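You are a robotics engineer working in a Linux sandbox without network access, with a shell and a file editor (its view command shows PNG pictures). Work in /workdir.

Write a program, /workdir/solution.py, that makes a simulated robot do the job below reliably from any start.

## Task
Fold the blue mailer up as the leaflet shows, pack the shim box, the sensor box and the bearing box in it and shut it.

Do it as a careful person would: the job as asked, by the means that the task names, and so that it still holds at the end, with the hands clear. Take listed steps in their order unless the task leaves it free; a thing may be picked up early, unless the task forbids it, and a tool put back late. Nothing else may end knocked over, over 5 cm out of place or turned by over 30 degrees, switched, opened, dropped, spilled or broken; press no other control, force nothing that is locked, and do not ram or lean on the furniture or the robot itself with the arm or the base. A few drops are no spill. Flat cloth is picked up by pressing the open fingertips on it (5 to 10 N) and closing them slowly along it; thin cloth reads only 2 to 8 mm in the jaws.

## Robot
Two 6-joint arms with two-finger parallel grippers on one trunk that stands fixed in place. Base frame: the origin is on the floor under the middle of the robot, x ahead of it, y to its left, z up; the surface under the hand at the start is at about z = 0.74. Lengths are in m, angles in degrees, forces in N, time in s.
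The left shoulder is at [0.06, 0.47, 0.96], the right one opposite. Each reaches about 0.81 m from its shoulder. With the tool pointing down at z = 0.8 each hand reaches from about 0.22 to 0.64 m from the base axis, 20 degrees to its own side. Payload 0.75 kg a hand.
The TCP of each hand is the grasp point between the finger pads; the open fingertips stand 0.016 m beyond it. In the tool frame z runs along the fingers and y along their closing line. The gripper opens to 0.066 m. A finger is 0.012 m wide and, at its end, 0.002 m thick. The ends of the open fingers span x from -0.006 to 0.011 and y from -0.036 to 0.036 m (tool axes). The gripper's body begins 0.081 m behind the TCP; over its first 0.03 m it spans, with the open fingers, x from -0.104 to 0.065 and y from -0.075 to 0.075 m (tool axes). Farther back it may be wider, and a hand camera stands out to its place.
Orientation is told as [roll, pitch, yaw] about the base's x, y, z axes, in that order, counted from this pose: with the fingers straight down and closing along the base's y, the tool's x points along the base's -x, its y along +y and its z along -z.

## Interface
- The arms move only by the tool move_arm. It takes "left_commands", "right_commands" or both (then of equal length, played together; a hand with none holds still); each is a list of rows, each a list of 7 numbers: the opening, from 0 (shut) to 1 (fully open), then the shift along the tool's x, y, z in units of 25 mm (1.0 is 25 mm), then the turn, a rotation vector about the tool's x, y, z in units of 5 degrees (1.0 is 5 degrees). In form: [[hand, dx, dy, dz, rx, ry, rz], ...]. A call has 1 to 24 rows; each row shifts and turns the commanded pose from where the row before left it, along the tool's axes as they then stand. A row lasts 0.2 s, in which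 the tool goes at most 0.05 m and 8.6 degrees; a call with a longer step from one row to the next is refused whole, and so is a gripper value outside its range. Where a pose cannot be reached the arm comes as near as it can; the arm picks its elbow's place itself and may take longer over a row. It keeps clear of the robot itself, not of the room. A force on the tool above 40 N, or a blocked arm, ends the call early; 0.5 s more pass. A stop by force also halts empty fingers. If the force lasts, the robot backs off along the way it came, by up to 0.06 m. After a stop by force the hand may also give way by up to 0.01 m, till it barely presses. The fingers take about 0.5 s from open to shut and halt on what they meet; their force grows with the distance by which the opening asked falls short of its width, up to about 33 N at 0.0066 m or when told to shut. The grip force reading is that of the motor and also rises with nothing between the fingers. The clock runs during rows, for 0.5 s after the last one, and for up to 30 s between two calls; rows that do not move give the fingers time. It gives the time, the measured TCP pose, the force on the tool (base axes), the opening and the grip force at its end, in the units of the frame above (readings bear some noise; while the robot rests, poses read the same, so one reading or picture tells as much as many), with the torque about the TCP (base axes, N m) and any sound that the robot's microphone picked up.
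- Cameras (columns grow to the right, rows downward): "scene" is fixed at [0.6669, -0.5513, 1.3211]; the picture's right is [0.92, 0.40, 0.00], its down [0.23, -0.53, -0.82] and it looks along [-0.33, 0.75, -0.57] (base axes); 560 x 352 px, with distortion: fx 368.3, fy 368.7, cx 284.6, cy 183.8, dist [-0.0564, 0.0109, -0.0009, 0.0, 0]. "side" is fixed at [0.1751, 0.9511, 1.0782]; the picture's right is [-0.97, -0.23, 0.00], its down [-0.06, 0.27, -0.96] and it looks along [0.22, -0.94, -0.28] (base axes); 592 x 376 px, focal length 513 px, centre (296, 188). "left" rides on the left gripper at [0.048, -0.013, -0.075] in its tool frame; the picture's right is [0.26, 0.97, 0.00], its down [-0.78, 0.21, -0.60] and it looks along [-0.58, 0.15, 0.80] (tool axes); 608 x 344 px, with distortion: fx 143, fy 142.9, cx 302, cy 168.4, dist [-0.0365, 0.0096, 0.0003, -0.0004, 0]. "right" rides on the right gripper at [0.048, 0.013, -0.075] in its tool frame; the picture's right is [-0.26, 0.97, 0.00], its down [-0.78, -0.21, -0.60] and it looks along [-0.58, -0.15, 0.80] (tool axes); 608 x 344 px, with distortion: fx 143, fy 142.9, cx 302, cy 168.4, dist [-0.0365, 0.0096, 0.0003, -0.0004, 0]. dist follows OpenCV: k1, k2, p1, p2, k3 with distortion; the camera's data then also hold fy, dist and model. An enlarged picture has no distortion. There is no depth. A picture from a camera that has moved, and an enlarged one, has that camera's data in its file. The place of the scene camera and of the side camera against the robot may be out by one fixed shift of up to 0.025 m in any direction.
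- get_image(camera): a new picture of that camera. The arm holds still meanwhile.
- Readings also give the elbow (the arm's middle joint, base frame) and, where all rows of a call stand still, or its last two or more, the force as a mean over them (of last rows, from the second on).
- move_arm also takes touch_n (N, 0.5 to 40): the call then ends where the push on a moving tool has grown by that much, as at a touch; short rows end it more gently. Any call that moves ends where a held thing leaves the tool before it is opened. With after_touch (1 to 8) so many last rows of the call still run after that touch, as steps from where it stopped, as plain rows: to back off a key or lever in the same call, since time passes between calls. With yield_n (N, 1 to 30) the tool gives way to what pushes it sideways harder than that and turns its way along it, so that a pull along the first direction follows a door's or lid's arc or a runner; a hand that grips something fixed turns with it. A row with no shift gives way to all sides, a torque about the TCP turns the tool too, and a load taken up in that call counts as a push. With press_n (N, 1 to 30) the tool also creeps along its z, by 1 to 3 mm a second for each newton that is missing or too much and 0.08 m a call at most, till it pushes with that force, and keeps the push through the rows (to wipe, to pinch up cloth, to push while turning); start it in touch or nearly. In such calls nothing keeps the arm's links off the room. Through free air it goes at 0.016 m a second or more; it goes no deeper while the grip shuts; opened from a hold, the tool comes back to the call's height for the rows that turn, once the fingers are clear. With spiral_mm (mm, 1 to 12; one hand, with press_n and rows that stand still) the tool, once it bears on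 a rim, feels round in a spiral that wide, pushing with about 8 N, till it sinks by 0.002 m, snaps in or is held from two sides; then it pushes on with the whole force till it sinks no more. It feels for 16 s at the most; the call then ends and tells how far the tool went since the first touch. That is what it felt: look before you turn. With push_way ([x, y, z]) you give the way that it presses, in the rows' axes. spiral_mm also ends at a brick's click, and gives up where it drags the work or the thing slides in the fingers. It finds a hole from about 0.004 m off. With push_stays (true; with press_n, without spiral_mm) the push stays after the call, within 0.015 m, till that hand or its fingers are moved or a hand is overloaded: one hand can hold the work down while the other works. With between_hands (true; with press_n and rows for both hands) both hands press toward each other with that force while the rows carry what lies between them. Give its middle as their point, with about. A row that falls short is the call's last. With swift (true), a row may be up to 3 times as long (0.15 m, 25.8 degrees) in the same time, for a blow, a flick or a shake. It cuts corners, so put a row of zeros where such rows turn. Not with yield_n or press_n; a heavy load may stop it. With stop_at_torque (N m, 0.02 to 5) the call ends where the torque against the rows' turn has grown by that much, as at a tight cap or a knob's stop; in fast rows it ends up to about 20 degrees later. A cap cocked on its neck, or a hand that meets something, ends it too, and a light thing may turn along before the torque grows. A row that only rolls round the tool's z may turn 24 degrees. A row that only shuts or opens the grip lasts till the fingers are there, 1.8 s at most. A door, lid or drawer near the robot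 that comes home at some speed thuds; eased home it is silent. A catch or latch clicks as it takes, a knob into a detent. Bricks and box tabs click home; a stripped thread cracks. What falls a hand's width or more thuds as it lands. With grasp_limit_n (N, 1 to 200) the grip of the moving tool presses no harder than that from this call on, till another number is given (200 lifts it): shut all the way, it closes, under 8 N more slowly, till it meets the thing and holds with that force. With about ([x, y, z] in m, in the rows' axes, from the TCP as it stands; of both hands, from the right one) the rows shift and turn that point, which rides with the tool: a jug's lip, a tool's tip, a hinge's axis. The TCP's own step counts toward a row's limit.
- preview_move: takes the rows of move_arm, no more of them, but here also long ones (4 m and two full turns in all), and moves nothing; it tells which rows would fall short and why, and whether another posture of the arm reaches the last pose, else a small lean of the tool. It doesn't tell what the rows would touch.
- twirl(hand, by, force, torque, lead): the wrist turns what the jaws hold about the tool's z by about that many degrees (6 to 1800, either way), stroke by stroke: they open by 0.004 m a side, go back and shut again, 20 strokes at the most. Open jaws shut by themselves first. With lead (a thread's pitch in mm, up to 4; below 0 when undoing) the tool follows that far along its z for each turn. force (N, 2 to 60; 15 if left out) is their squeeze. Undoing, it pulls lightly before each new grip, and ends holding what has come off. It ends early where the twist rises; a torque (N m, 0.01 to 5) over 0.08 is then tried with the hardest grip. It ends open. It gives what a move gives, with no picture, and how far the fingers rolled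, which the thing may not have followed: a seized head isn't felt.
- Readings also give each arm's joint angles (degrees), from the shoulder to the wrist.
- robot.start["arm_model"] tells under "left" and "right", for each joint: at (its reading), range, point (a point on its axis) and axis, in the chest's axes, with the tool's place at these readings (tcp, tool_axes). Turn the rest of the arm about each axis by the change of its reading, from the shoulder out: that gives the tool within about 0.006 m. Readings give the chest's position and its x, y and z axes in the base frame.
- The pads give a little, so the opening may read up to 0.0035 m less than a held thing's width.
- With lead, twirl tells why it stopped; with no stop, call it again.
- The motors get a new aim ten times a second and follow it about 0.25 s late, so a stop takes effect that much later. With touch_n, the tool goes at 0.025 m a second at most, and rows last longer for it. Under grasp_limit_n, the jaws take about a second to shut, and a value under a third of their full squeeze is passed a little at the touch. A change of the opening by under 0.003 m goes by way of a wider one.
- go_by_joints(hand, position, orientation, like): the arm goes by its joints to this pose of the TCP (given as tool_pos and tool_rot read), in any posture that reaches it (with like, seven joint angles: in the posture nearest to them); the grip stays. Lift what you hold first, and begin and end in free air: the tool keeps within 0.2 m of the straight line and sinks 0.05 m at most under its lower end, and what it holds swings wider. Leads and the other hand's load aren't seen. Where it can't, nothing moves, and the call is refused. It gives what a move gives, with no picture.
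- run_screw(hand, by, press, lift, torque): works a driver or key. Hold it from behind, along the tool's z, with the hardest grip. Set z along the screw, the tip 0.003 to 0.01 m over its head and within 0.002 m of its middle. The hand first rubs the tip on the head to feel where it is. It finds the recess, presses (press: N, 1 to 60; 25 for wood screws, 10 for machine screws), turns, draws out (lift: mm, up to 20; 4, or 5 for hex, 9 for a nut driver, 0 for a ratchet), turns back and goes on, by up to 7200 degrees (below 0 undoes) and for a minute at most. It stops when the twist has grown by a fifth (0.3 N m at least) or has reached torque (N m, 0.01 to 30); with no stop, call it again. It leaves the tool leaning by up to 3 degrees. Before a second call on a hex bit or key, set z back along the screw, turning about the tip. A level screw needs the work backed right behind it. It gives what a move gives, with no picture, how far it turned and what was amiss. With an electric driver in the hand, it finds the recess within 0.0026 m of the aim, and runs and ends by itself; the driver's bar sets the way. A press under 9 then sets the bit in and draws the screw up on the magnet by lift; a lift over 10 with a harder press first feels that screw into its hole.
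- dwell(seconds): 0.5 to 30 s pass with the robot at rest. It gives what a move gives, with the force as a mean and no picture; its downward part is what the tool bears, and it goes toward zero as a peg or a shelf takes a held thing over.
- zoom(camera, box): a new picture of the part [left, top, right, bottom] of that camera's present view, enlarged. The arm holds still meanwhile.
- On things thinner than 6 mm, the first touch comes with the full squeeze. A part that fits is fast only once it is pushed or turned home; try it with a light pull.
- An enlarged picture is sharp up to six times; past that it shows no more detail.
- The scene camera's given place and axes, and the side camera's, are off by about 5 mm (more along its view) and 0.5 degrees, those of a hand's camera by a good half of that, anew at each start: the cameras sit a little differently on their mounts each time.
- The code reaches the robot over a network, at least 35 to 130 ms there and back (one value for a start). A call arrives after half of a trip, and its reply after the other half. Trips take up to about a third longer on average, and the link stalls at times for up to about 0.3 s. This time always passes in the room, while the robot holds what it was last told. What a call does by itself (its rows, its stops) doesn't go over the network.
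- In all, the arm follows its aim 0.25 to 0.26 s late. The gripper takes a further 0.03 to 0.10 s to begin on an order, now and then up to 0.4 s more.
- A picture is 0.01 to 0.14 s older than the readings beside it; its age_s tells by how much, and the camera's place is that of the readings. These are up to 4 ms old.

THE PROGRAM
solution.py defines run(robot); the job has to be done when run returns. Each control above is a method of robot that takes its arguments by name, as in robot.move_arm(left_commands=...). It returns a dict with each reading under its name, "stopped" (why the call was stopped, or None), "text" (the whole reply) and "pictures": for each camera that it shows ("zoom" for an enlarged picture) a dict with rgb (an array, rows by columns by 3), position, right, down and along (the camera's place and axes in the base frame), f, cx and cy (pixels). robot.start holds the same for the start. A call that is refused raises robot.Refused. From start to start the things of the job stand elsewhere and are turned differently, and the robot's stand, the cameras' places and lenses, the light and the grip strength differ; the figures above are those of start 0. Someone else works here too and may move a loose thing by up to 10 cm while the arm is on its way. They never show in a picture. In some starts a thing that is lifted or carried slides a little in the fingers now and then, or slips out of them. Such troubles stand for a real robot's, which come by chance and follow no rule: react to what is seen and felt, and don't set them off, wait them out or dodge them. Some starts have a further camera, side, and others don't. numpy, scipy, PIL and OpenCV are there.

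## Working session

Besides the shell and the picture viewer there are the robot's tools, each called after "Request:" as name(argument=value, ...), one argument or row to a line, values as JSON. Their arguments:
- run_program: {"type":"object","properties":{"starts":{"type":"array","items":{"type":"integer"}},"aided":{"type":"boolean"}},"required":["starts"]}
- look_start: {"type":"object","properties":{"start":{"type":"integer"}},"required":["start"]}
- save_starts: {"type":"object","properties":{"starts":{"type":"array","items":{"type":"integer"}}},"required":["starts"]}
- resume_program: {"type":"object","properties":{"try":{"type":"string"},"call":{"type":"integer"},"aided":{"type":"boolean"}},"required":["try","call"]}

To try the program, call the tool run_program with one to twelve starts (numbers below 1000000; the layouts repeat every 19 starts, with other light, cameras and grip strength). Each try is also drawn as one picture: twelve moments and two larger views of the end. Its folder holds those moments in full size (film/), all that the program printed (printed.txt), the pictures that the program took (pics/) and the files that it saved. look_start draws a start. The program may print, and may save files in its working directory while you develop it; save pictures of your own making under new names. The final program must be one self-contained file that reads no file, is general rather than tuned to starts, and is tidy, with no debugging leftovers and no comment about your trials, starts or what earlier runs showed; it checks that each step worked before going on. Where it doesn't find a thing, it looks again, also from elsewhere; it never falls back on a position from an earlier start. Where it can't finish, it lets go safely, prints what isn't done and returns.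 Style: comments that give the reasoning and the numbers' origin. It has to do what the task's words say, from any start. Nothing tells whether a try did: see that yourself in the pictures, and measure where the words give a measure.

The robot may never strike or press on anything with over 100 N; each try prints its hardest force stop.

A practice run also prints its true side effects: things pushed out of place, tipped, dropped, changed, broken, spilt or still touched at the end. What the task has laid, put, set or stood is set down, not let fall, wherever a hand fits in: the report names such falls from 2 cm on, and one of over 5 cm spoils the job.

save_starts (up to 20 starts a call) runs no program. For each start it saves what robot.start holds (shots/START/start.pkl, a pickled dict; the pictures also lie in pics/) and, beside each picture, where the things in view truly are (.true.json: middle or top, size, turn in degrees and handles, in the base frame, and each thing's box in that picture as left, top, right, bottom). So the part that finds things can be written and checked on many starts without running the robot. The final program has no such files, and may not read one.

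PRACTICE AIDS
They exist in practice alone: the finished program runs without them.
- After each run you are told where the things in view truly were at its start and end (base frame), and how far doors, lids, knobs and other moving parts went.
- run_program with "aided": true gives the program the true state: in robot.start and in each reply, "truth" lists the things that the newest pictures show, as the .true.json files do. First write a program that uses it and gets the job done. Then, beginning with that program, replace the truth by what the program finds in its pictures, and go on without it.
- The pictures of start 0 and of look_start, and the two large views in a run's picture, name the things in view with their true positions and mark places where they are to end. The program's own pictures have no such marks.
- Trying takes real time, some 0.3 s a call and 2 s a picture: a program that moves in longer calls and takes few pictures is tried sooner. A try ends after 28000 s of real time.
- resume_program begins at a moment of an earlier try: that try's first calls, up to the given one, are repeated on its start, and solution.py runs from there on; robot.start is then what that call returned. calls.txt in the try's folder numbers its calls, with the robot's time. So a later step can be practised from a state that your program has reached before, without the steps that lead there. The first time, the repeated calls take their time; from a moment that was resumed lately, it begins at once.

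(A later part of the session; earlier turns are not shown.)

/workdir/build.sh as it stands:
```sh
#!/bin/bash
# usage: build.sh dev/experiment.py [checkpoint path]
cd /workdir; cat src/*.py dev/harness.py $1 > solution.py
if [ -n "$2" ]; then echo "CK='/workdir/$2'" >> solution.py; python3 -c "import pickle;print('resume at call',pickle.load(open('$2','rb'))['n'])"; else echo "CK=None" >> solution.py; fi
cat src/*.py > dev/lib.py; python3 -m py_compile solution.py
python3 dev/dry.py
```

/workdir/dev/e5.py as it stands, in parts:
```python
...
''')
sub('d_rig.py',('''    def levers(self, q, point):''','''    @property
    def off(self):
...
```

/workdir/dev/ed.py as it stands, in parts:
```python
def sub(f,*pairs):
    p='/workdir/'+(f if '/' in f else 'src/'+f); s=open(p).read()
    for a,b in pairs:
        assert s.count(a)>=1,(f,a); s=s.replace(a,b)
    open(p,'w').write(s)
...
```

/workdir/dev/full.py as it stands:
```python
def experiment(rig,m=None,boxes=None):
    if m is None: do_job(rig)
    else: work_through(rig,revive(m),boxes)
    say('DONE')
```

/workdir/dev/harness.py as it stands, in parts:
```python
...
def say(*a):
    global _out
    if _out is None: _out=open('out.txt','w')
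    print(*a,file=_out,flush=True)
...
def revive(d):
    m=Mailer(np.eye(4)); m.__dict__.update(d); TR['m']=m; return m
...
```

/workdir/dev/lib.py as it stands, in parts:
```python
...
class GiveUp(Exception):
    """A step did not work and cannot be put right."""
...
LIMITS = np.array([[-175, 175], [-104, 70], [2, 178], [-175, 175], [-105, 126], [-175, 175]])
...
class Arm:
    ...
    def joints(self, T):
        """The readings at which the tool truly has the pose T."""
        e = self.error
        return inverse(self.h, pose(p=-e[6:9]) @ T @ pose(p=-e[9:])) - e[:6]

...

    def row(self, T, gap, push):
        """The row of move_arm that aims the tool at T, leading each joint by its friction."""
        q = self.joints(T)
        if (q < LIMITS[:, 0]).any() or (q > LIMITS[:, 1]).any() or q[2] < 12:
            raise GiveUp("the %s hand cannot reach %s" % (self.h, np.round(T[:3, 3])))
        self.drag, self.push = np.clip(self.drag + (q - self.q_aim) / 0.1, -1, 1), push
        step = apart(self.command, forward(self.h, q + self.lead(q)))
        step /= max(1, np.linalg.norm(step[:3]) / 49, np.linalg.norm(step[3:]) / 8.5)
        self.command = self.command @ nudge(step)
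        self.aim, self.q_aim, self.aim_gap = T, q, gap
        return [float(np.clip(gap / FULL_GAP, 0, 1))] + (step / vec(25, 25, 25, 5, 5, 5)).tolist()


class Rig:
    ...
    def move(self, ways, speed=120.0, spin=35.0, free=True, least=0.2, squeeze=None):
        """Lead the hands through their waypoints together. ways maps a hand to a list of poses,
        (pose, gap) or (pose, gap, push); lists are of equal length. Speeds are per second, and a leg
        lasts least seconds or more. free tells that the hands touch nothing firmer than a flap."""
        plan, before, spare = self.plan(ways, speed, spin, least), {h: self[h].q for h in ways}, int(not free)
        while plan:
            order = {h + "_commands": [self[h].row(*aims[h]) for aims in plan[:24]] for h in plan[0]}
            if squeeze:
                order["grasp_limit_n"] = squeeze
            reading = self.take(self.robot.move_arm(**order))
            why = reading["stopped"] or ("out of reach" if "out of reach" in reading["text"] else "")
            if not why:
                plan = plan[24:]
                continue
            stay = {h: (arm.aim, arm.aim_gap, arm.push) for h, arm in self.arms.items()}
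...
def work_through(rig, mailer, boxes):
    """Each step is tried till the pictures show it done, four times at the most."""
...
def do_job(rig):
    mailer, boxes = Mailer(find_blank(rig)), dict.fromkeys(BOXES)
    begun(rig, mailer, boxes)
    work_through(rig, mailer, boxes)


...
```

View /workdir/v/a.png

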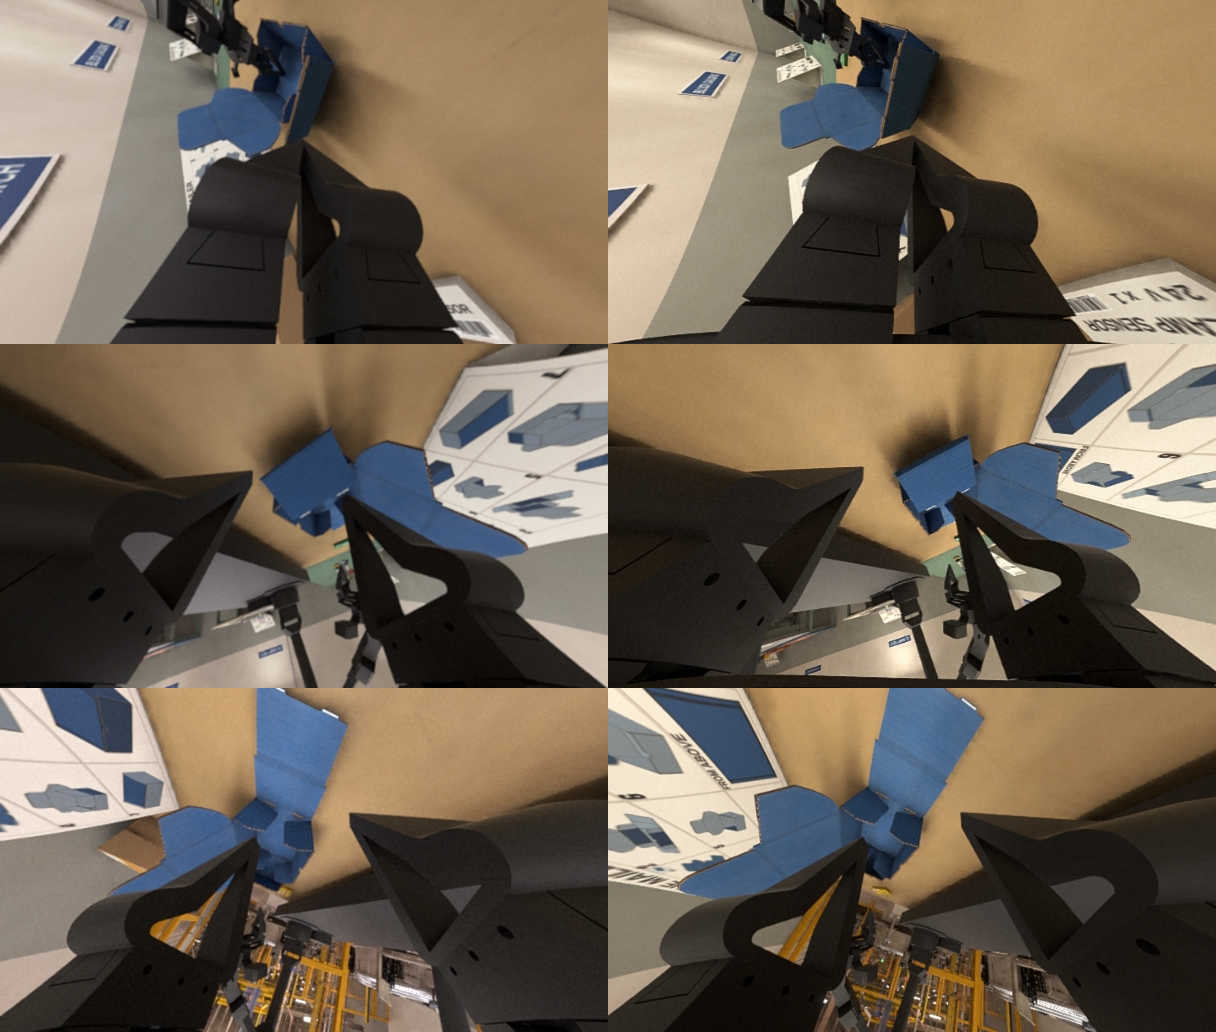

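```bash
cd /workdir; cat src/d_room.py; sed -n 1,75p src/c_shape.py; cat src/g_ears.py; ls runs | tail -30 | tr '\n' ' '; cat dev/show.sh
```

```text
# ---------------------------------------------------------------- room for a hand

def filled(*blocks):
    return np.vstack([np.stack(np.meshgrid(*(np.linspace(a, b, 2 + (b - a) // 14) for a, b in block)), -1).reshape(-1, 3)
                      for block in blocks])


# The gripper's rail, camera, bracket and wrist, and the thick part of the +y finger when shut, as points
# in the tool frame, from the hand's description and pictures.
BODY = filled(((-33, 22), (-80, 80), (-110, -78)), ((22, 66), (-24, 24), (-98, -68)),
              ((-104, -30), (-23, 23), (-112, -81)), ((-35, 35), (-35, 35), (-230, -112)))
KNUCKLE = filled(((-33, 25), (25, 25), (-46, -46)), ((-25, 17), (32, 32), (-78, -78)), ((-17, 16), (14, 14), (-15, -15)))
# The plate that the arms stand on, their shoulders, and the back of the table with the leaflet and the cartons.
KEEP_OUT = [(np.eye(4), vec(*low), vec(*high)) for low, high in (
    ((-200, -620, 783), (172, 620, 835)), ((0, 405, 835), (128, 535, 1020)), ((0, -535, 835), (128, -405, 1020)),
    ((655, -700, 0), (999, 700, 1010)))]


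def clearance(mailer, T, gap):
    """Distance from the gripper to the room's blocks and to the rectangles round the mailer's panels."""
    hand = np.vstack([BODY, KNUCKLE + gap / 2 * Y, (KNUCKLE + gap / 2 * Y) * (1, -1, 1)])
    blocks = KEEP_OUT + [(frame, slab.hull.min(0), slab.hull.max(0)) for frame, slab in zip(mailer.frames(), SLABS.values())]
    return min(np.linalg.norm(points - np.clip(points, low, high), axis=1).min()
               for frame, low, high in blocks for points in [at(inv(frame) @ T, hand)])


def ease(mailer, h, T, gap=FULL_GAP):
    """How much room a hand has at T and above it, in its joints and round its body; under 6 it is not to be tried."""
    return min(min(slack(h, U), clearance(mailer, U, gap), 20) for U in (pose(p=z * Z) @ T for z in (0, 30, 60, 100)))


# ---------------------------------------------------------------- matching shapes to pictures

class Slab:
    """A convex outline (clockwise from above) with a thickness: a panel of the card, or a box."""

    def __init__(self, outline, thickness):
        corners = np.c_[np.array(outline, float), np.zeros(len(outline))]
        sides = [(a, unit(b - a), np.linalg.norm(b - a)) for a, b in zip(corners, np.roll(corners, -1, 0))]
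        ring = np.array([a + s * t for a, t, length in sides for s in np.arange(0, length, 25)])
        self.thickness, self.hull = thickness, np.vstack([ring, ring + thickness * Z])
        self.rim, self.along = np.array([(a + s * t, t) for a, t, length in sides
                                         for s in np.arange(3, length - 2.9, 4)]).transpose(1, 0, 2)
        self.out = np.cross(Z, self.along)


SLABS = {name: Slab(panel[3], CARD) for name, panel in PANELS.items()}


def silhouette(view, slabs, frames, shrink=1, T=None):
    """The pixels that the slabs cover, in a picture shrunk that many times."""
    points = np.vstack([at(frame, slab.hull) for slab, frame in zip(slabs, frames)])
    d = at(inv(view.T if T is None else T), points)
    ahead = np.hypot(d[:, 0], d[:, 1]) < 3 * d[:, 2]
    px = np.int32(16 * ((view.project(points, T) + 0.5) / shrink - 0.5))
    mask, first = np.zeros(np.int32(view.size[::-1] // shrink), np.uint8), 0
    for slab in slabs:
        part = slice(first, first + len(slab.hull))
        first = part.stop
        if ahead[part].sum() > 2:
            cv2.fillConvexPoly(mask, cv2.convexHull(px[part][ahead[part]]), 1, shift=4)
    return mask


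def climb(score, x, steps, halvings):
    """Pattern search for the highest score: step along each axis while that helps, then halve the steps."""
    best = score(x)
    for scale in 0.5 ** np.arange(halvings + 1):
        for _ in range(4):
            before = best
            for step in np.diag(steps * scale)[np.flatnonzero(steps)]:
                for way in (step, -step):
                    moved = False
                    while (new := score(x + way)) > best:
                        x, best, moved = x + way, new, True
                    if moved:
                        break
            if best == before:
                break
    return x, best


def card_evidence(view, shrink):
    """+1 where the picture shows the card's blue, -1 where it shows the table's brown, -0.6 where it is bright
    and grey (the room, but also the card's print), and 0 where it is dark: the arms are, and they may hide the card."""
    rgb = np.float32(cv2.resize(view.rgb, tuple(np.int32(view.size // shrink).tolist()), interpolation=cv2.INTER_AREA))
    red, blue = rgb[..., 0], blueness(rgb[..., 0], rgb[..., 2])
    return np.float32(np.select([blue > 0.12, (blue < -0.1) & (red > 75), (blue < 0.04) & (red > 110)], [1, -1, -0.6]))


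def outline_edges(view, frames, T, reach):
    """Where the model's silhouette has an edge of the card near it: for each such point its panel, its place
    on the flat blank, the edge's pixel and its outward normal."""
    covered = silhouette(view, SLABS.values(), frames, T=T)
    rows = []
    for k, (slab, frame) in enumerate(zip(SLABS.values(), frames)):
        eye = at(inv(frame), T[:3, 3])
        # Where a cut edge faces the camera, its far border is the outline; elsewhere its near one is.
        top = (((eye - slab.rim) * slab.out).sum(1) < 0) == (eye[2] > CARD / 2)
        flat = slab.rim + np.outer(top, CARD * Z)
        rows.append((np.full(len(flat), k), flat, at(frame, flat), slab.along @ frame[:3, :3].T, slab.out @ frame[:3, :3].T))
    panel, flat, points, tangents, outward = map(np.concatenate, zip(*rows))
    px, n = view.across(points, tangents, outward, T)
    ok = view.within(px, 6) & (at(inv(T), points)[:, 2] > 25) & ~((abs(flat[:, 1]) > 244) & (abs(abs(flat[:, 0]) - 30) < 13))


# ---------------------------------------------------------------- the ears

def enter_floor(rig, mailer, h, x, y, tilt, newtons=22):
    """Come in between the raised walls and hold the floor down, y toward the hand's own side."""
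    R = mailer.tool(h, 0, tilt, -180)
    T = placed(R, at(mailer.T, (x, y * SIDE[h], CARD + 1.5)))
    rig.travel({h: (placed(R, at(mailer.T, (-15, y * SIDE[h], 120))), 0)})
    rig.move({h: [pose(p=mailer.T[:3, :3] @ (-4, 0, 40)) @ T]})
    rig.hold({h: T}, newtons)


def leave_floor(rig, mailer, h):
    rig.let_up(h, by=10)
    y = at(inv(mailer.T) @ rig[h].aim, tip())[1]
    rig.move({h: [placed(mailer.tool(h, 0, 14, -180), at(mailer.T, (-22, y, 120)))]})


def overfold(rig, mailer, h, flap, R, station, reach, swept, pinched={}, dip=0):
    """Fold an ear or a wing, at station along its crease and reach out from it. The open hand comes from
    the side, and its inner finger sweeps the flap round; then the jaws pinch the flap against its parent
    panel, so that it springs back to a little past square. swept and pinched tell how the other creases
    stand meanwhile. With dip, the sweep begins that much lower, and pauses to let the crease yield.
    Tells whether the jaws had both panels."""
    arm, s, out = rig[h], SIDE[h], SIDE[h] * mailer.T[:3, 1]
    parent, (_, crease), _, _ = PANELS[flap]
    inner = np.sign(R[:, 1] @ mailer.frame(parent)[:3, 2])

    def step(angle, pinch=False):
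        frame = mailer.frame(flap, {flap: angle, **(pinched if pinch else swept)})
        radius, low = reach - min(angle / 10, 7), np.interp(angle, (20, 80), (dip, 0))
        gap = radius * sind(angle) + 5 if pinch else FULL_GAP
        push = angle / 40 * (-sind(angle) * out if pinch else frame[:3, 2])
        # The hand dips by turning about its camera, 140 mm back, which has no room to go lower.
        axes = rot(np.degrees(low / 140) * s * mailer.T[:3, 0]) @ R
        return placed(axes, at(frame, (station - low, crease + s * radius, -1)), tip(inner, gap)), gap, push
    start = placed(step(0)[0][:3, :3], at(mailer.frame(flap), (station - dip, crease + s * reach, -17)), tip(inner, FULL_GAP))
    rig.travel({h: (pose(p=60 * out + 60 * Z) @ start, FULL_GAP)})
    rig.move({h: [pose(p=30 * out) @ start, start]}, 100)
    arm.part = tip(inner, FULL_GAP)
    for angles in ((0, 20, 36), (50,)) if dip else ((0, 25, 50),):
        rig.move({h: [step(a) for a in angles]}, 35, free=False)
        if dip:
            rig.wait(4)
            trace(rig, "paused")
    rig.move({h: [step(75), step(100)]}, 35, free=False)
    trace(rig, "swept")
    # A jammed flap holds the hand back by 25 mm or more.
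    folded = arm.off < 15
    if folded:
        arm.part = tip()
        rig.move({h: [step(a, True) for a in (118, 140, 160, 175)]}, 25, free=False, least=0.6, squeeze=200)
        rig.wait(7)
        trace(rig, "held gap %.0f" % arm.gap)
        folded = 6 < arm.gap < 14       # two panels and the wedge between them
        rig.move({h: [step(a, True)[:2] + (NO_PUSH,) for a in (150, 125, 105, 90)]}, 40, free=False, least=0.4)
    else:
        rig.move({h: [step(50), step(20), (start, FULL_GAP, NO_PUSH)]}, 50, free=False)
        arm.part = tip()
    if folded:
        mailer.angles[flap] = 100
    away = pose(p=75 * out) @ arm.aim
    rig.move({h: [away, pose(p=40 * out + 40 * Z) @ away]}, 120)
    return folded


def fold_ear(rig, mailer, h, wall):
    """The pinch also puts the wall upright. Nothing backs the back wall: a quick push high on its ear
    would take it past upright, and the ear's corner would jam on the side flap."""
    end = np.sign(PANELS[wall][1][0])
    R = mailer.tool(h, -88, 66, 2, 88) if end > 0 else mailer.tool(h, -88, 52, 2, -88)
    return overfold(rig, mailer, h, "%s %s ear" % (h, wall.split()[0]), R, 96.5 * end, 43,
                    {wall: 86}, {wall: 91}, 14.5 * (end > 0))


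def fold_ears(rig, mailer, h):
    """The other hand holds the floor; for the front ear its finger leans back as a stop for the wall. Each ear
    is first looked at from a place that does not see it edge-on."""
    other = OTHER[h]
    enter_floor(rig, mailer, other, -4, 28, 19)
    for end, x in (("front", 20), ("back", -35)):
        ear = "%s %s ear" % (h, end)
        if mailer.angles[ear] <= 75:
            rig.travel({h: (beside(mailer, h, x), FULL_GAP)})
            glance(rig, mailer, [h], 4, loose=[ear])
            if not fold_ear(rig, mailer, h, end + " wall"):
                break
    rig.travel({h: (beside(mailer, h), FULL_GAP)})
    leave_floor(rig, mailer, other)
080_start47 080_start48 080_start49 080_start50 080_start51 080_start52 080_start53 080_start54 080_start55 080_start56 080_start57 080_start58 081_start50 082_start35 082_start36 082_start37 082_start39 082_start50 083_start59 083_start60 083_start61 083_start62 083_start63 083_start64 083_start65 083_start66 083_start67 083_start68 083_start69 083_start70 #!/bin/bash
# show.sh run start from-pattern to-pattern : compact slice of out.txt
sed -n "/$3/,/$4/p" /workdir/runs/$1_start$2/out.txt | grep -v "box #" | sed 's/ stray / s/; s/ moved \[[^]]*\]//; s/  */ /g' | cut -c1-${W:-170}
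```

```bash
cd /workdir; grep -h "  lifted" runs/07[5-9]_start*/out.txt runs/08[12]_start*/out.txt | sed 's/.*M(/M(/' | head -40; cat runs/083_start68/printed.txt; ls runs/083_start68/pics/*.png | xargs -n1 basename | tr '\n' ' '; sed -n 25,130p runs/083_start68/calls.txt | sed 's/ s move_arm//; s/ s get_image/ I/' | tr '\n' ';'
```

```text
M(344,2,1 y-1 t0) B=0 lid=0
M(399,4,1 y5 t0) F=0
M(336,-7,0 y4 t0) B=0 lid=0
M(404,-2,1 y9 t0) F=0
M(345,1,1 y-2 t0) B=0 lid=0
M(403,1,0 y4 t0) F=0
M(350,4,1 y-1 t0) B=0 lid=0
M(404,2,1 y3 t0) F=0
M(344,-9,1 y-1 t0) B=0 lid=0
M(344,2,1 y0 t0) B=0 lid=0
M(402,8,1 y5 t0) F=0
M(343,6,1 y-1 t0) B=0 lid=0
M(400,4,1 y2 t0) F=0
M(344,-1,1 y-1 t0) B=0 lid=0
M(405,-4,1 y3 t0) F=0
M(343,12,1 y-1 t0) B=0 lid=0
M(397,13,1 y-13 t0) B=0 lid=0
M(347,-15,1 y0 t0) B=0 lid=0
M(405,-3,0 y4 t0) F=0
M(348,-5,1 y0 t0) B=0 lid=0
M(406,-4,1 y4 t0) F=0
M(342,4,1 y1 t0) B=0 lid=0
M(406,2,0 y7 t0) F=0
M(337,5,1 y-4 t0) B=0 lid=0 Lbe=12
M(400,3,0 y-1 t0) F=0 Lfe=14
M(341,0,1 y0 t0) B=0 lid=0 Lbe=12
M(408,4,1 y3 t0) F=0 Lfe=13
M(347,1,1 y-2 t0) B=0 lid=0 Lbe=10
M(401,9,1 y3 t0) F=0 Lfe=12
M(343,-5,1 y-1 t0) B=0 lid=0 Lbe=12
M(400,-1,0 y5 t0) F=0 Lfe=12
M(342,2,1 y2 t0) B=0 lid=0 Lbe=12
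M(402,7,1 y6 t0) F=0 Lfe=13
M(345,2,1 y-1 t0) B=0 lid=0 Lbe=12
M(401,9,1 y3 t0) F=0 Lfe=12
M(345,0,1 y-1 t0) B=0 lid=0 Lbe=13
M(402,0,1 y2 t0) F=0 Lfe=16
M(354,-6,1 y-1 t0) B=0 lid=0 Lbe=12
M(406,9,0 y2 t0) F=0 Lfe=13
M(348,-10,1 y0 t0) B=0 lid=0 Lbe=11
On the way to the back wall raised: the ear of the back wall would not lift
On the way to the back wall raised: the ear of the back wall would not lift
On the way to the back wall raised: the ear of the back wall would not lift
The mailer is not packed and shut: could not get the back wall raised. Only the steps named above are done.
000_left.png 000_right.png 000_scene.png 000_side.png 001_scene.png 004_left.png 007_left.png 009_left.png 011_left.png 014_left.png 016_left.png 020_right.png 022_right.png 025_right.png 027_right.png 029_right.png 032_right.png 034_scene.png 035_left.png 036_right.png 038_left.png 045_left.png 059_right.png 063_right.png 085_left.png 086_right.png 089_left.png 100_left.png 136_left.png 140_left.png 141_right.png 142_scene.png 143_left.png 144_right.png 146_left.png 157_left.png 170_left.png 182_left.png 203_left.png 204_right.png 205_scene.png 206_left.png 207_right.png 209_left.png 218_left.png 229_left.png 240_left.png 259_left.png 260_right.png 261_scene.png 262_left.png 263_right.png 265_left.png 277_left.png 287_left.png 299_left.png 318_left.png 319_right.png 25 28.4 I;26 30.1;27 30.2 I;28 34.2;29 35.2 I;30 35.2 I;31 35.3 I;32 37.6;33 37.6 I;34 39.6;35 40.5;36 41.4;37 42.1;38 42.9;39 42.9 I;40 44.1;41 45.5;42 46.4;43 49.5;44 50.2;45 51.4;46 52.5;47 54.1;48 57.0;49 58.8;50 58.8 I;51 60.7;52 61.6;53 62.4;54 62.4 I;55 63.6;56 65.0;57 65.9;58 68.9;59 69.6;60 70.8;61 71.9;62 73.5;63 76.2;64 79.4;65 80.8;66 81.9;67 83.1;68 85.7;69 87.2;70 91.4;71 91.5 I;72 91.5 I;73 95.9;74 96.0 I;75 97.2;76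 98.4;77 99.3;78 100.7;79 102.2;80 107.5;81 109.0;82 110.2;83 110.2 I;84 111.5;85 112.6;86 114.0;87 115.6;88 120.1;89 125.7 s dwell;90 127.2;91 130.4;92 131.2;93 132.0;94 132.7;95 134.5;96 135.7;97 136.9;98 138.1;99 139.6;100 141.4;101 142.4;102 144.0;103 145.6;104 146.9;105 148.1;106 149.2;107 150.2;108 158.7 s dwell;109 161.1;110 163.9;111 168.0;112 168.1 I;113 169.2;114 171.3;115 174.3;116 174.3 I;117 174.4 I;118 174.7 I;119 174.7 I;120 174.8 I;121 179.2;122 179.3 I;123 180.5;124 181.7;125 182.4;126 183.2;127 184.5;128 186.1;129 190.7;130 192.2;
```

View /workdir/runs/083_start68/film.png

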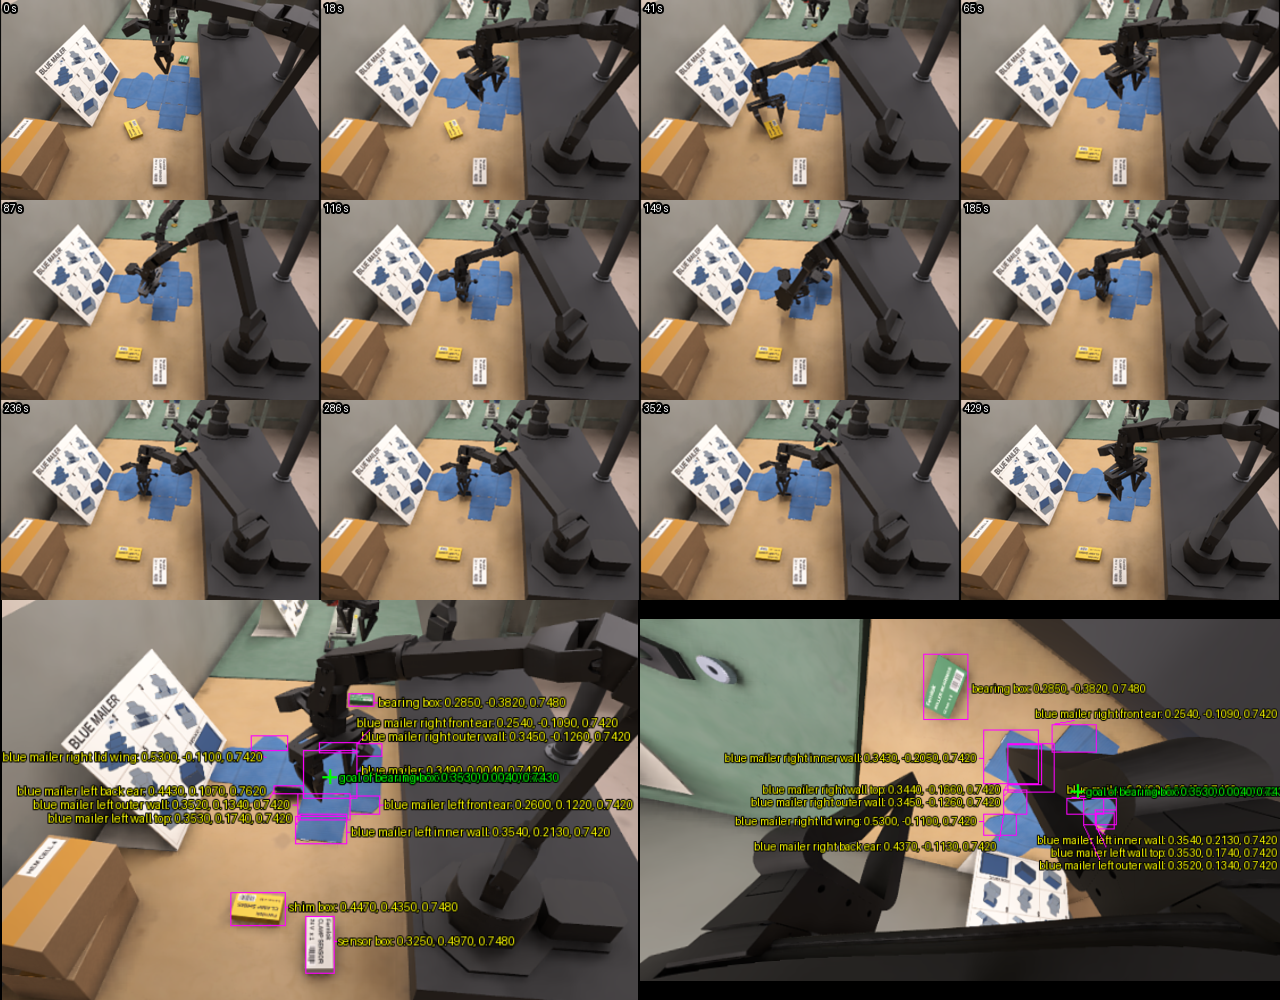

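```bash
cd /workdir/dev; python3 - <<'E'
from ed import *
sub('d_rig',('''    def row(self, T, gap, push):
        """The row of move_arm that aims the tool at T, leading each joint by its friction."""
        q = self.joints(T)
        if (q < LIMITS[:, 0]).any() or (q > LIMITS[:, 1]).any() or q[2] < 12:
            raise GiveUp("the %s hand cannot reach %s" % (self.h, np.round(T[:3, 3])))
''','''    def check(self, T):
        q = self.joints(T)
        if (q < LIMITS[:, 0]).any() or (q > LIMITS[:, 1]).any() or q[2] < 12:
            raise GiveUp("the %s hand cannot reach %s" % (self.h, np.round(T[:3, 3])))

    def row(self, T, gap, push):
        """The row of move_arm that aims the tool at T, leading each joint by its friction."""
        q = self.joints(T)
'''),('''        while plan:
            order''','''        # Making a row advances the command that is kept here, so no row is made unless all can be played.
        for aims in plan:
            for h, (T, _, _) in aims.items():
                self[h].check(T)
        while plan:
            order'''))
E
cat ed.py; cd ..; ./build.sh dev/full.py
```

```text
def sub(f,*pairs):
    p='/workdir/'+(f if '/' in f else 'src/'+f); s=open(p).read()
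    for a,b in pairs:
        assert s.count(a)>=1,(f,a); s=s.replace(a,b)
    open(p,'w').write(s)
def cut(f,a,b,new):
    p='/workdir/'+(f if '/' in f else 'src/'+f); s=open(p).read(); i=s.index(a); j=s.index(b,i) if b else len(s)
    open(p,'w').write(s[:i]+new+s[j:])
Done: the back wall raised
Done: the back wall upright
Done: the front wall raised
Done: the front wall upright
Done: the left ears in
Done: the right ears in
Done: the left wall latched
Done: the right wall latched
Done: the shim box packed
Done: the sensor box packed
Done: the bearing box packed
Done: the left lid wing folded
Done: the right lid wing folded
Done: the lid shut
DONE
dry: 1028 s shift_blank:988 l tip+1/Lbe -3,tip+1/Lwing -3,tip+1/lid -3; shift_blank:988 r tip-1/Rout -3,tip+1/Rout -3; lean_on:1068 l f-1/o_bracket 11; fork_out:1147 l f+1/Lfe 1; fork_in:1138 l f+1/Lfe 3; enter_floor:1249 r f+1/F 2,f-1/F 2; overfold:1278 l f-1/Lbe -1,f-1/Lfe 3; roll_flap:1452 l rail/o_rail 10; roll_flap:1465 l f+1/Lbe 2,f+1/Lfe 4; roll_flap:1452 r rail/o_rail 9; roll_flap:1465 r f-1/Rbe 3; set_down:1626 l rail/lid 4
Traceback (most recent call last):
  File "<stdin>", line 2, in <module>
  File "/workdir/dev/ed.py", line 2, in sub
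    p='/workdir/'+(f if '/' in f else 'src/'+f); s=open(p).read()
                                                   ~~~~^^^
FileNotFoundError: [Errno 2] No such file or directory: '/workdir/src/d_rig'
```

```bash
cd /workdir/dev; python3 - <<'E'
from ed import *
sub('d_rig.py',('''    def row(self, T, gap, push):
        """The row of move_arm that aims the tool at T, leading each joint by its friction."""
        q = self.joints(T)
        if (q < LIMITS[:, 0]).any() or (q > LIMITS[:, 1]).any() or q[2] < 12:
            raise GiveUp("the %s hand cannot reach %s" % (self.h, np.round(T[:3, 3])))
''','''    def check(self, T):
        q = self.joints(T)
        if (q < LIMITS[:, 0]).any() or (q > LIMITS[:, 1]).any() or q[2] < 12:
            raise GiveUp("the %s hand cannot reach %s" % (self.h, np.round(T[:3, 3])))

    def row(self, T, gap, push):
        """The row of move_arm that aims the tool at T, leading each joint by its friction."""
        q = self.joints(T)
'''),('''        while plan:
            order''','''        # Making a row advances the command that is kept here, so no row is made unless all can be played.
        for aims in plan:
            for h, (T, _, _) in aims.items():
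                self[h].check(T)
        while plan:
            order'''))
E
cat > part.py <<'E'
def experiment(rig,m=None,boxes=None):
    global steps
    all_steps=steps
    def steps(*a):
        for st in all_steps(*a):
            if 'packed' in st[0]: return
            yield st
    if m is None: do_job(rig)
    else: work_through(rig,revive(m),boxes)
    say('DONE')
E
cd ..; ./build.sh dev/part.py | tail -2
```

```text
DONE
dry: 774 s shift_blank:995 l tip+1/Lbe -3,tip+1/Lwing -3,tip+1/lid -3; shift_blank:995 r tip-1/Rout -3,tip+1/Rout -3; lean_on:1075 l f-1/o_bracket 11; fork_out:1154 l f+1/Lfe 1; fork_in:1145 l f+1/Lfe 3; enter_floor:1256 r f+1/F 2,f-1/F 2; overfold:1285 l f-1/Lbe -1,f-1/Lfe 3; roll_flap:1459 l rail/o_rail 10; roll_flap:1472 l f+1/Lbe 2,f+1/Lfe 4; roll_flap:1459 r rail/o_rail 9; roll_flap:1472 r f-1/Rbe 3
```

Request:
run_program(
  starts=[59,64,68],
  aided=true,
)

```text
start 59: the program ran to its end; ended at 833 s after 464 calls; force stops 0; side effects: none; picture: runs/084_start59/film.png
truly, at the start (base frame, m): blue mailer middle [0.242, 0.035, 0.741], turned -90.0 degrees; shim box middle [0.231, 0.36, 0.748], turned 98.0 degrees; blue mailer inside top [0.246, 0.035, 0.743], turned -90.0 degrees; sensor box middle [0.465, 0.265, 0.748], turned 146.0 degrees; bearing box middle [0.4, -0.411, 0.748], turned -59.0 degrees; blue mailer right outer wall middle [0.243, -0.095, 0.741], turned to -0.0 degrees (shut 90.0, open 0.0); blue mailer right back ear middle [0.334, -0.079, 0.741], turned to 0.0 degrees (shut 90.0, open 0.0); blue mailer right wall top middle [0.243, -0.135, 0.741], turned to 0.0 degrees (shut 90.0, open 0.0); blue mailer left back ear middle [0.332, 0.151, 0.741], turned to 0.0 degrees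 (shut 90.0, open 0.0); blue mailer right inner wall middle [0.244, -0.174, 0.741], turned to 0.0 degrees (shut 90.0, open 0.0); blue mailer left lid wing middle [0.425, 0.146, 0.741], turned to 0.0 degrees (shut 90.0, open 0.0); blue mailer left wall top middle [0.24, 0.205, 0.741], turned to 0.0 degrees (shut 90.0, open 0.0); blue mailer left inner wall middle [0.24, 0.244, 0.741], turned to 0.0 degrees (shut 90.0, open 0.0); blue mailer back wall middle [0.335, 0.036, 0.741], turned to -0.0 degrees (shut 90.0, open 0.0); blue mailer right front ear middle [0.151, -0.081, 0.741], turned to -0.0 degrees (shut 90.0, open 0.0); blue mailer left outer wall middle [0.241, 0.165, 0.741], turned to -0.0 degrees (shut 90.0, open 0.0)
truly, at the end (base frame, m): blue mailer middle [0.421, 0.009, 0.741], turned -88.0 degrees; shim box middle [0.231, 0.36, 0.748], turned 98.0 degrees; blue mailer inside top [0.425, 0.009, 0.743], turned -88.0 degrees; sensor box middle [0.473, 0.439, 0.748], turned 180.0 degrees; bearing box middle [0.368, -0.481, 0.748], turned -56.0 degrees; blue mailer left wall top middle [0.418, 0.099, 0.815], turned to 80.9 degrees (shut 90.0, open 0.0); blue mailer right wall top middle [0.424, -0.081, 0.815], turned to 80.5 degrees (shut 90.0, open 0.0); blue mailer left lid wing middle [0.499, 0.121, 0.865], turned to 0.9 degrees (shut 90.0, open 0.0); blue mailer right lid wing middle [0.507, -0.097, 0.865], turned to 1.1 degrees (shut 90.0, open 0.0); blue mailer right front ear middle [0.39, -0.082, 0.779], turned to 89.5 degrees (shut 90.0, open 0.0); blue mailer left front ear middle [0.383, 0.098, 0.779], turned to 89.5 degrees (shut 90.0, open 0.0); blue mailer right outer wall middle [0.424, -0.084, 0.778], turned to 89.7 degrees (shut 90.0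, open 0.0); blue mailer left outer wall middle [0.418, 0.103, 0.778], turned to 89.6 degrees (shut 90.0, open 0.0); blue mailer right inner wall middle [0.424, -0.077, 0.78], turned to 98.9 degrees (shut 90.0, open 0.0); blue mailer left inner wall middle [0.418, 0.095, 0.78], turned to 98.5 degrees (shut 90.0, open 0.0); blue mailer left back ear middle [0.452, 0.1, 0.779], turned to 89.5 degrees (shut 90.0, open 0.0)
truly, parts that move: blue mailer right outer wall turns from 90 (shut) to 0 (open) degrees: -0 at the start, -0 to 91.5 on the way, 89.7 at the end; blue mailer right back ear turns from 90 (shut) to 0 (open) degrees: 0 at the start, -20.4 to 172 on the way, 89.5 at the end; blue mailer right wall top turns from 90 (shut) to 0 (open) degrees: 0 at the start, 0 to 94.1 on the way, 80.5 at the end; blue mailer left back ear turns from 90 (shut) to 0 (open) degrees: 0 at the start, -34.5 to 172 on the way, 89.5 at the end; blue mailer right inner wall turns from 90 (shut) to 0 (open) degrees: 0 at the start, 0 to 109.9 on the way, 98.9 at the end; blue mailer left lid wing turns from 90 (shut) to 0 (open) degrees: 0 at the start, -12.2 to 6.5 on the way, 0.9 at the end; blue mailer left wall top turns from 90 (shut) to 0 (open) degrees: 0 at the start, -0.1 to 93.7 on the way, 80.9 at the end; blue mailer left inner wall turns from 90 (shut) to 0 (open) degrees: 0 at the start, -0.1 to 109.6 on the way, 98.5 at the end
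Done: the back wall raised
Done: the back wall upright
Done: the front wall raised
Done: the front wall upright
Done: the left ears in
Done: the right ears in
Done: the left wall latched
Done: the right wall latched

start 64: the program ran to its end; ended at 268 s after 176 calls; force stops 0; side effects: none; picture: runs/084_start64/film.png
truly, at the start (base frame, m): blue mailer middle [0.264, 0.054, 0.741], turned -97.0 degrees; shim box middle [0.346, 0.429, 0.748], turned 47.0 degrees; blue mailer inside top [0.268, 0.053, 0.743], turned -97.0 degrees; sensor box middle [0.46, 0.252, 0.748], turned -44.0 degrees; bearing box middle [0.443, -0.397, 0.748], turned -105.0 degrees; blue mailer right back ear middle [0.34, -0.072, 0.741], turned to 0.0 degrees (shut 90.0, open 0.0); blue mailer left inner wall middle [0.291, 0.261, 0.741], turned to 0.0 degrees (shut 90.0, open 0.0); blue mailer right lid wing middle [0.432, -0.078, 0.741], turned to 0.0 degrees (shut 90.0, open 0.0); blue mailer right outer wall middle [0.247, -0.075, 0.741], turned to -0.0 degrees (shut 90.0, open 0.0); blue mailer left wall top middle [0.286, 0.222, 0.741], turned to 0.0 degrees (shut 90.0, open 0.0); blue mailer left back ear middle [0.37, 0.156, 0.741], turned to 0.0 degrees (shut 90.0, open 0.0); blue mailer right wall top middle [0.242, -0.115, 0.741], turned to 0.0 degrees (shut 90.0, open 0.0); blue mailer back wall middle [0.356, 0.042, 0.741], turned to -0.0 degrees (shut 90.0, open 0.0); blue mailer right inner wall middle [0.237, -0.154, 0.741], turned to 0.0 degrees (shut 90.0, open 0.0); blue mailer left lid wing middle [0.46, 0.138, 0.741], turned to 0.0 degrees (shut 90.0, open 0.0); blue mailer left outer wall middle [0.281, 0.183, 0.741], turned to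 -0.0 degrees (shut 90.0, open 0.0)
truly, at the end (base frame, m): blue mailer middle [0.354, -0.003, 0.758], turned -90.0 degrees; shim box middle [0.346, 0.429, 0.748], turned 47.0 degrees; blue mailer inside top [0.358, -0.003, 0.758], turned -90.0 degrees; sensor box middle [0.494, 0.444, 0.748], turned 1.0 degrees; bearing box middle [0.44, -0.436, 0.748], turned 180.0 degrees; blue mailer left inner wall middle [0.356, 0.206, 0.76], turned to -0.0 degrees (shut 90.0, open 0.0); blue mailer right front ear middle [0.265, -0.117, 0.784], turned to 0.0 degrees (shut 90.0, open 0.0); blue mailer right inner wall middle [0.352, -0.212, 0.758], turned to -0.0 degrees (shut 90.0, open 0.0); blue mailer right wall top middle [0.353, -0.173, 0.758], turned to -0.0 degrees (shut 90.0, open 0.0); blue mailer left front ear middle [0.267, 0.113, 0.783], turned to 0.0 degrees (shut 90.0, open 0.0); blue mailer left wall top middle [0.356, 0.167, 0.759], turned to 0.5 degrees (shut 90.0, open 0.0); blue mailer right outer wall middle [0.353, -0.133, 0.758], turned to 0.1 degrees (shut 90.0, open 0.0); blue mailer left outer wall middle [0.355, 0.127, 0.758], turned to 0.8 degrees (shut 90.0, open 0.0); blue mailer left back ear middle [0.444, 0.1, 0.763], turned to 56.2 degrees (shut 90.0, open 0.0); blue mailer right back ear middle [0.442, -0.119, 0.742], turned to 0.1 degrees (shut 90.0, open 0.0); blue mailer front wall middle [0.265, -0.002, 0.784], turned to 0.1 degrees (shut 90.0, open 0.0)
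truly, parts that move: blue mailer right back ear turns from 90 (shut) to 0 (open) degrees: 0 at the start, -0.1 to 0.1 on the way, 0.1 at the end; blue mailer left inner wall turns from 90 (shut) to 0 (open) degrees: 0 at the start, 0 to 0 on the way, -0 at the end; blue mailer right lid wing turns from 90 (shut) to 0 (open) degrees: 0 at the start, 0 to 0 on the way, 0 at the end; blue mailer right outer wall turns from 90 (shut) to 0 (open) degrees: -0 at the start, -0 to 0.2 on the way, 0.1 at the end; blue mailer left wall top turns from 90 (shut) to 0 (open) degrees: 0 at the start, 0 to 0.6 on the way, 0.5 at the end; blue mailer left back ear turns from 90 (shut) to 0 (open) degrees: 0 at the start, 0 to 107.7 on the way, 56.2 at the end; blue mailer right wall top turns from 90 (shut) to 0 (open) degrees: 0 at the start, 0 to 0 on the way, -0 at the end; blue mailer back wall turns from 90 (shut) to 0 (open) degrees: -0 at the start, -0 to 57.4 on the way, 16.1 at the end
On the way to the back wall raised: the ear of the back wall would not lift
On the way to the back wall raised: the left hand cannot reach [450.  92. 770.]

start 68: the program ran to its end; ended at 838 s after 493 calls; force stops 0; side effects: none; picture: runs/084_start68/film.png
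truly, at the start (base frame, m): blue mailer middle [0.292, 0.05, 0.741], turned -93.0 degrees; shim box middle [0.455, 0.315, 0.748], turned -59.0 degrees; blue mailer inside top [0.296, 0.05, 0.743], turned -93.0 degrees; sensor box middle [0.325, 0.497, 0.748], turned 96.0 degrees; bearing box middle [0.261, -0.254, 0.748], turned -100.0 degrees; blue mailer right outer wall middle [0.285, -0.08, 0.741], turned to -0.0 degrees (shut 90.0, open 0.0); blue mailer right wall top middle [0.282, -0.119, 0.741], turned to 0.0 degrees (shut 90.0, open 0.0); blue mailer right front ear middle [0.194, -0.059, 0.741], turned to -0.0 degrees (shut 90.0, open 0.0); blue mailer right back ear middle [0.377, -0.07, 0.741], turned to 0.0 degrees (shut 90.0, open 0.0); blue mailer front wall middle [0.2, 0.056, 0.741], turned to -0.0 degrees (shut 90.0, open 0.0); blue mailer back wall middle [0.385, 0.045, 0.741], turned to -0.0 degrees (shut 90.0, open 0.0); blue mailer right inner wall middle [0.28, -0.158, 0.741], turned to 0.0 degrees (shut 90.0, open 0.0); blue mailer left inner wall middle [0.304, 0.259, 0.741], turned to 0.0 degrees (shut 90.0, open 0.0); blue mailer left wall top middle [0.302, 0.22, 0.741], turned to 0.0 degrees (shut 90.0, open 0.0); blue mailer left outer wall middle [0.3, 0.18, 0.741], turned to -0.0 degrees (shut 90.0, open 0.0); blue mailer right lid wing middle [0.469, -0.069, 0.741], turned to 0.0 degrees (shut 90.0, open 0.0)
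truly, at the end (base frame, m): blue mailer middle [0.413, 0.009, 0.741], turned -95.0 degrees; shim box middle [0.446, 0.434, 0.748], turned -1.0 degrees; blue mailer inside top [0.417, 0.009, 0.743], turned -95.0 degrees; sensor box middle [0.325, 0.497, 0.748], turned 96.0 degrees; bearing box middle [0.286, -0.382, 0.748], turned 179.0 degrees; blue mailer left wall top middle [0.421, 0.099, 0.815], turned to 80.6 degrees (shut 90.0, open 0.0); blue mailer right wall top middle [0.405, -0.081, 0.815], turned to 80.4 degrees (shut 90.0, open 0.0); blue mailer left lid wing middle [0.501, 0.111, 0.866], turned to 0.9 degrees (shut 90.0, open 0.0); blue mailer right lid wing middle [0.482, -0.106, 0.866], turned to 1.0 degrees (shut 90.0, open 0.0); blue mailer left front ear middle [0.387, 0.102, 0.778], turned to 89.5 degrees (shut 90.0, open 0.0); blue mailer right front ear middle [0.371, -0.077, 0.778], turned to 89.5 degrees (shut 90.0, open 0.0); blue mailer left outer wall middle [0.421, 0.102, 0.778], turned to 89.7 degrees (shut 90.0, open 0.0); blue mailer right outer wall middle [0.405, -0.084, 0.778], turned to 89.7 degrees (shut 90.0, open 0.0); blue mailer left inner wall middle [0.421, 0.095, 0.78], turned to 98.8 degrees (shut 90.0, open 0.0); blue mailer right inner wall middle [0.405, -0.077, 0.78], turned to 99.0 degrees (shut 90.0, open 0.0); blue mailer left back ear middle [0.455, 0.096, 0.778], turned to 89.5 degrees (shut 90.0, open 0.0)
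truly, parts that move: blue mailer right outer wall turns from 90 (shut) to 0 (open) degrees: -0 at the start, -0 to 91 on the way, 89.7 at the end; blue mailer right wall top turns from 90 (shut) to 0 (open) degrees: 0 at the start, 0 to 96.9 on the way, 80.4 at the end; blue mailer right front ear turns from 90 (shut) to 0 (open) degrees: -0 at the start, -33.7 to 172 on the way, 89.5 at the end; blue mailer right back ear turns from 90 (shut) to 0 (open) degrees: 0 at the start, -17.3 to 172 on the way, 89.5 at the end; blue mailer front wall turns from 90 (shut) to 0 (open) degrees: -0 at the start, -0 to 148.5 on the way, 85.9 at the end; blue mailer back wall turns from 90 (shut) to 0 (open) degrees: -0 at the start, -0 to 148.6 on the way, 85.9 at the end; blue mailer right inner wall turns from 90 (shut) to 0 (open) degrees: 0 at the start, -0.1 to 109.8 on the way, 99 at the end; blue mailer left inner wall turns from 90 (shut) to 0 (open) degrees: 0 at the start, -0.1 to 109.5 on the way, 98.8 at the end
Done: the back wall raised
Done: the back wall upright
Done: the front wall raised
Done: the front wall upright
Done: the left ears in
Done: the right ears in
Done: the left wall latched
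Done: the right wall latched
```

```bash
cd /workdir; W=170 dev/show.sh 084 64 "STAGE" "END"
```

```text
STAGE the back wall raised (0) #28 t35 at(264,51,-8)
 picked gap 49.4 #40 t45 l[11 285 226] e[-2 0 -4] r[235 -421 29] e[0 -1 1] M(264,54,0 y-7 t0) Lbe=0
 set gap 49.4 #44 t51 l[11 286 226] e[-2 0 -4] r[242 -461 6] e[0 -1 -1] M(264,54,0 y-7 t0) B=0 Lbe=0
 picked gap 45.2 #55 t66 l[169 222 26] e[0 0 3] r[99 -383 221] e[0 2 -1] M(264,54,0 y-7 t0) B=0 lid=0 Lbe=0
 set gap 45.2 #58 t71 l[182 417 4] e[-1 1 -1] r[98 -383 221] e[0 2 -1] M(264,54,0 y-7 t0) Lbe=0
 brought #67 t88 l[47 147 53] e[-1 2 1] r[99 -115 53] e[-1 0 0] M(341,6,0 y-1 t0) B=0 Lbe=0
 seen #70 s0.04 met 622 err [ 0.4 0.5 -0.1] 
 seen #72 s0.02 met 162 err [ 0.6 -0.2 -0. ] 
 lifted #79 t115 l[96 117 31] e[-2 0 -1] r[-20 -145 142] e[-1 -3 -2] M(342,5,1 y-1 t0) B=0 lid=0 Lbe=12
 up #97 t146 l[47 80 56] e[13 8 2] r[3 -10 3] e[0 3 0] M(343,3,0 y-3 t0) B=18 Lbe=102
 seen #101 s0.05 met 183 err [-0.2 -0.3 0. ] Lbe56:-56
 seen #106 s0.05 met 330 err [-1.6 1.3 -0.2] Lbe56:-56
STAGE the back wall raised (1) #106 t162 at(343,0,-4)
 seen #111 s0.05 met 135 err [-1.2 3.4 -0.2] Lbe56:-56
 seen #119 s0.01 met 80 err [-2.8 2.5 -0.9] B15:-13 Lbe56:-55
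 seen #127 s0.02 met 76 err [-5.6 5.4 -1.7] B16:-15 Lbe56:-56
 seen #138 s0.02 met 67 err [-8.2 7.4 -2.4] B16:-15 Lbe56:-56
MISHAP #146 the ear of the back wall would not lift in raise_wall:1179
 at #146 t222 l[88 114 98] e[0 2 -1] r[-44 -136 140] e[1 -2 0] M(355,-7,16 y0 t16) B=16 Lbe=56
 seen #156 s0.08 met 345 err [-1.6 0.6 -0.1] Lbe56:-56
STAGE the back wall raised (2) #156 t239 at(354,-10,-0)
 seen #161 s0.04 met 133 err [-2. 0.4 -0.3] Lbe56:-56
MISHAP #165 the left hand cannot reach [450. 92. 770.] in raise_wall:1175 lift_ear:1053 check:698
 at #165 t250 l[90 71 3] e[1 1 0] r[-17 -155 141] e[0 -1 -1] M(354,1,16 y0 t16) B=16 lid=0 Lbe=56
 seen #176 s0.07 met 338 err [-2.1 0.6 0. ] Lbe56:-56
STAGE the back wall raised (3) #176 t268 at(353,-6,-1)
", line 1973, in run
 try: experiment(rig,**state)
 ~~~~~~~~~~^^^^^^^^^^^^^
 File "solution.py", line 2039, in experiment
 if m is None: do_job(rig)
 ~~~~~~^^^^^
 File "solution.py", line 1906, in do_job
 work_through(rig, mailer, boxes)
 ~~~~~~~~~~~~^^^^^^^^^^^^^^^^^^^^
 File "solution.py", line 1888, in work_through
 stage(rig, mailer, boxes, what, attempt)
 ~~~~~^^^^^^^^^^^^^^^^^^^^^^^^^^^^^^^^^^^
 File "solution.py", line 2010, in stage
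 if rig.robot.last['clock']>TR.get('until',1500) or attempt>2: raise SystemError('enough')
 ^^^^^^^^^^^^^^^^^^^^^^^^^^^
SystemError: enough

END t268 M(354,-3,17 y0 t16) F=0 | all: {'F': 0, 'B': 16, 'lid': 0, 'tuck': 0, 'Lfe': 0, 'Lbe': 56, 'Lout': 1, 'Ltop': 0, 'Lin': 0, 'Lwing': 0, 'Rfe': 0, 'Rbe': 0, 'Rout'
```

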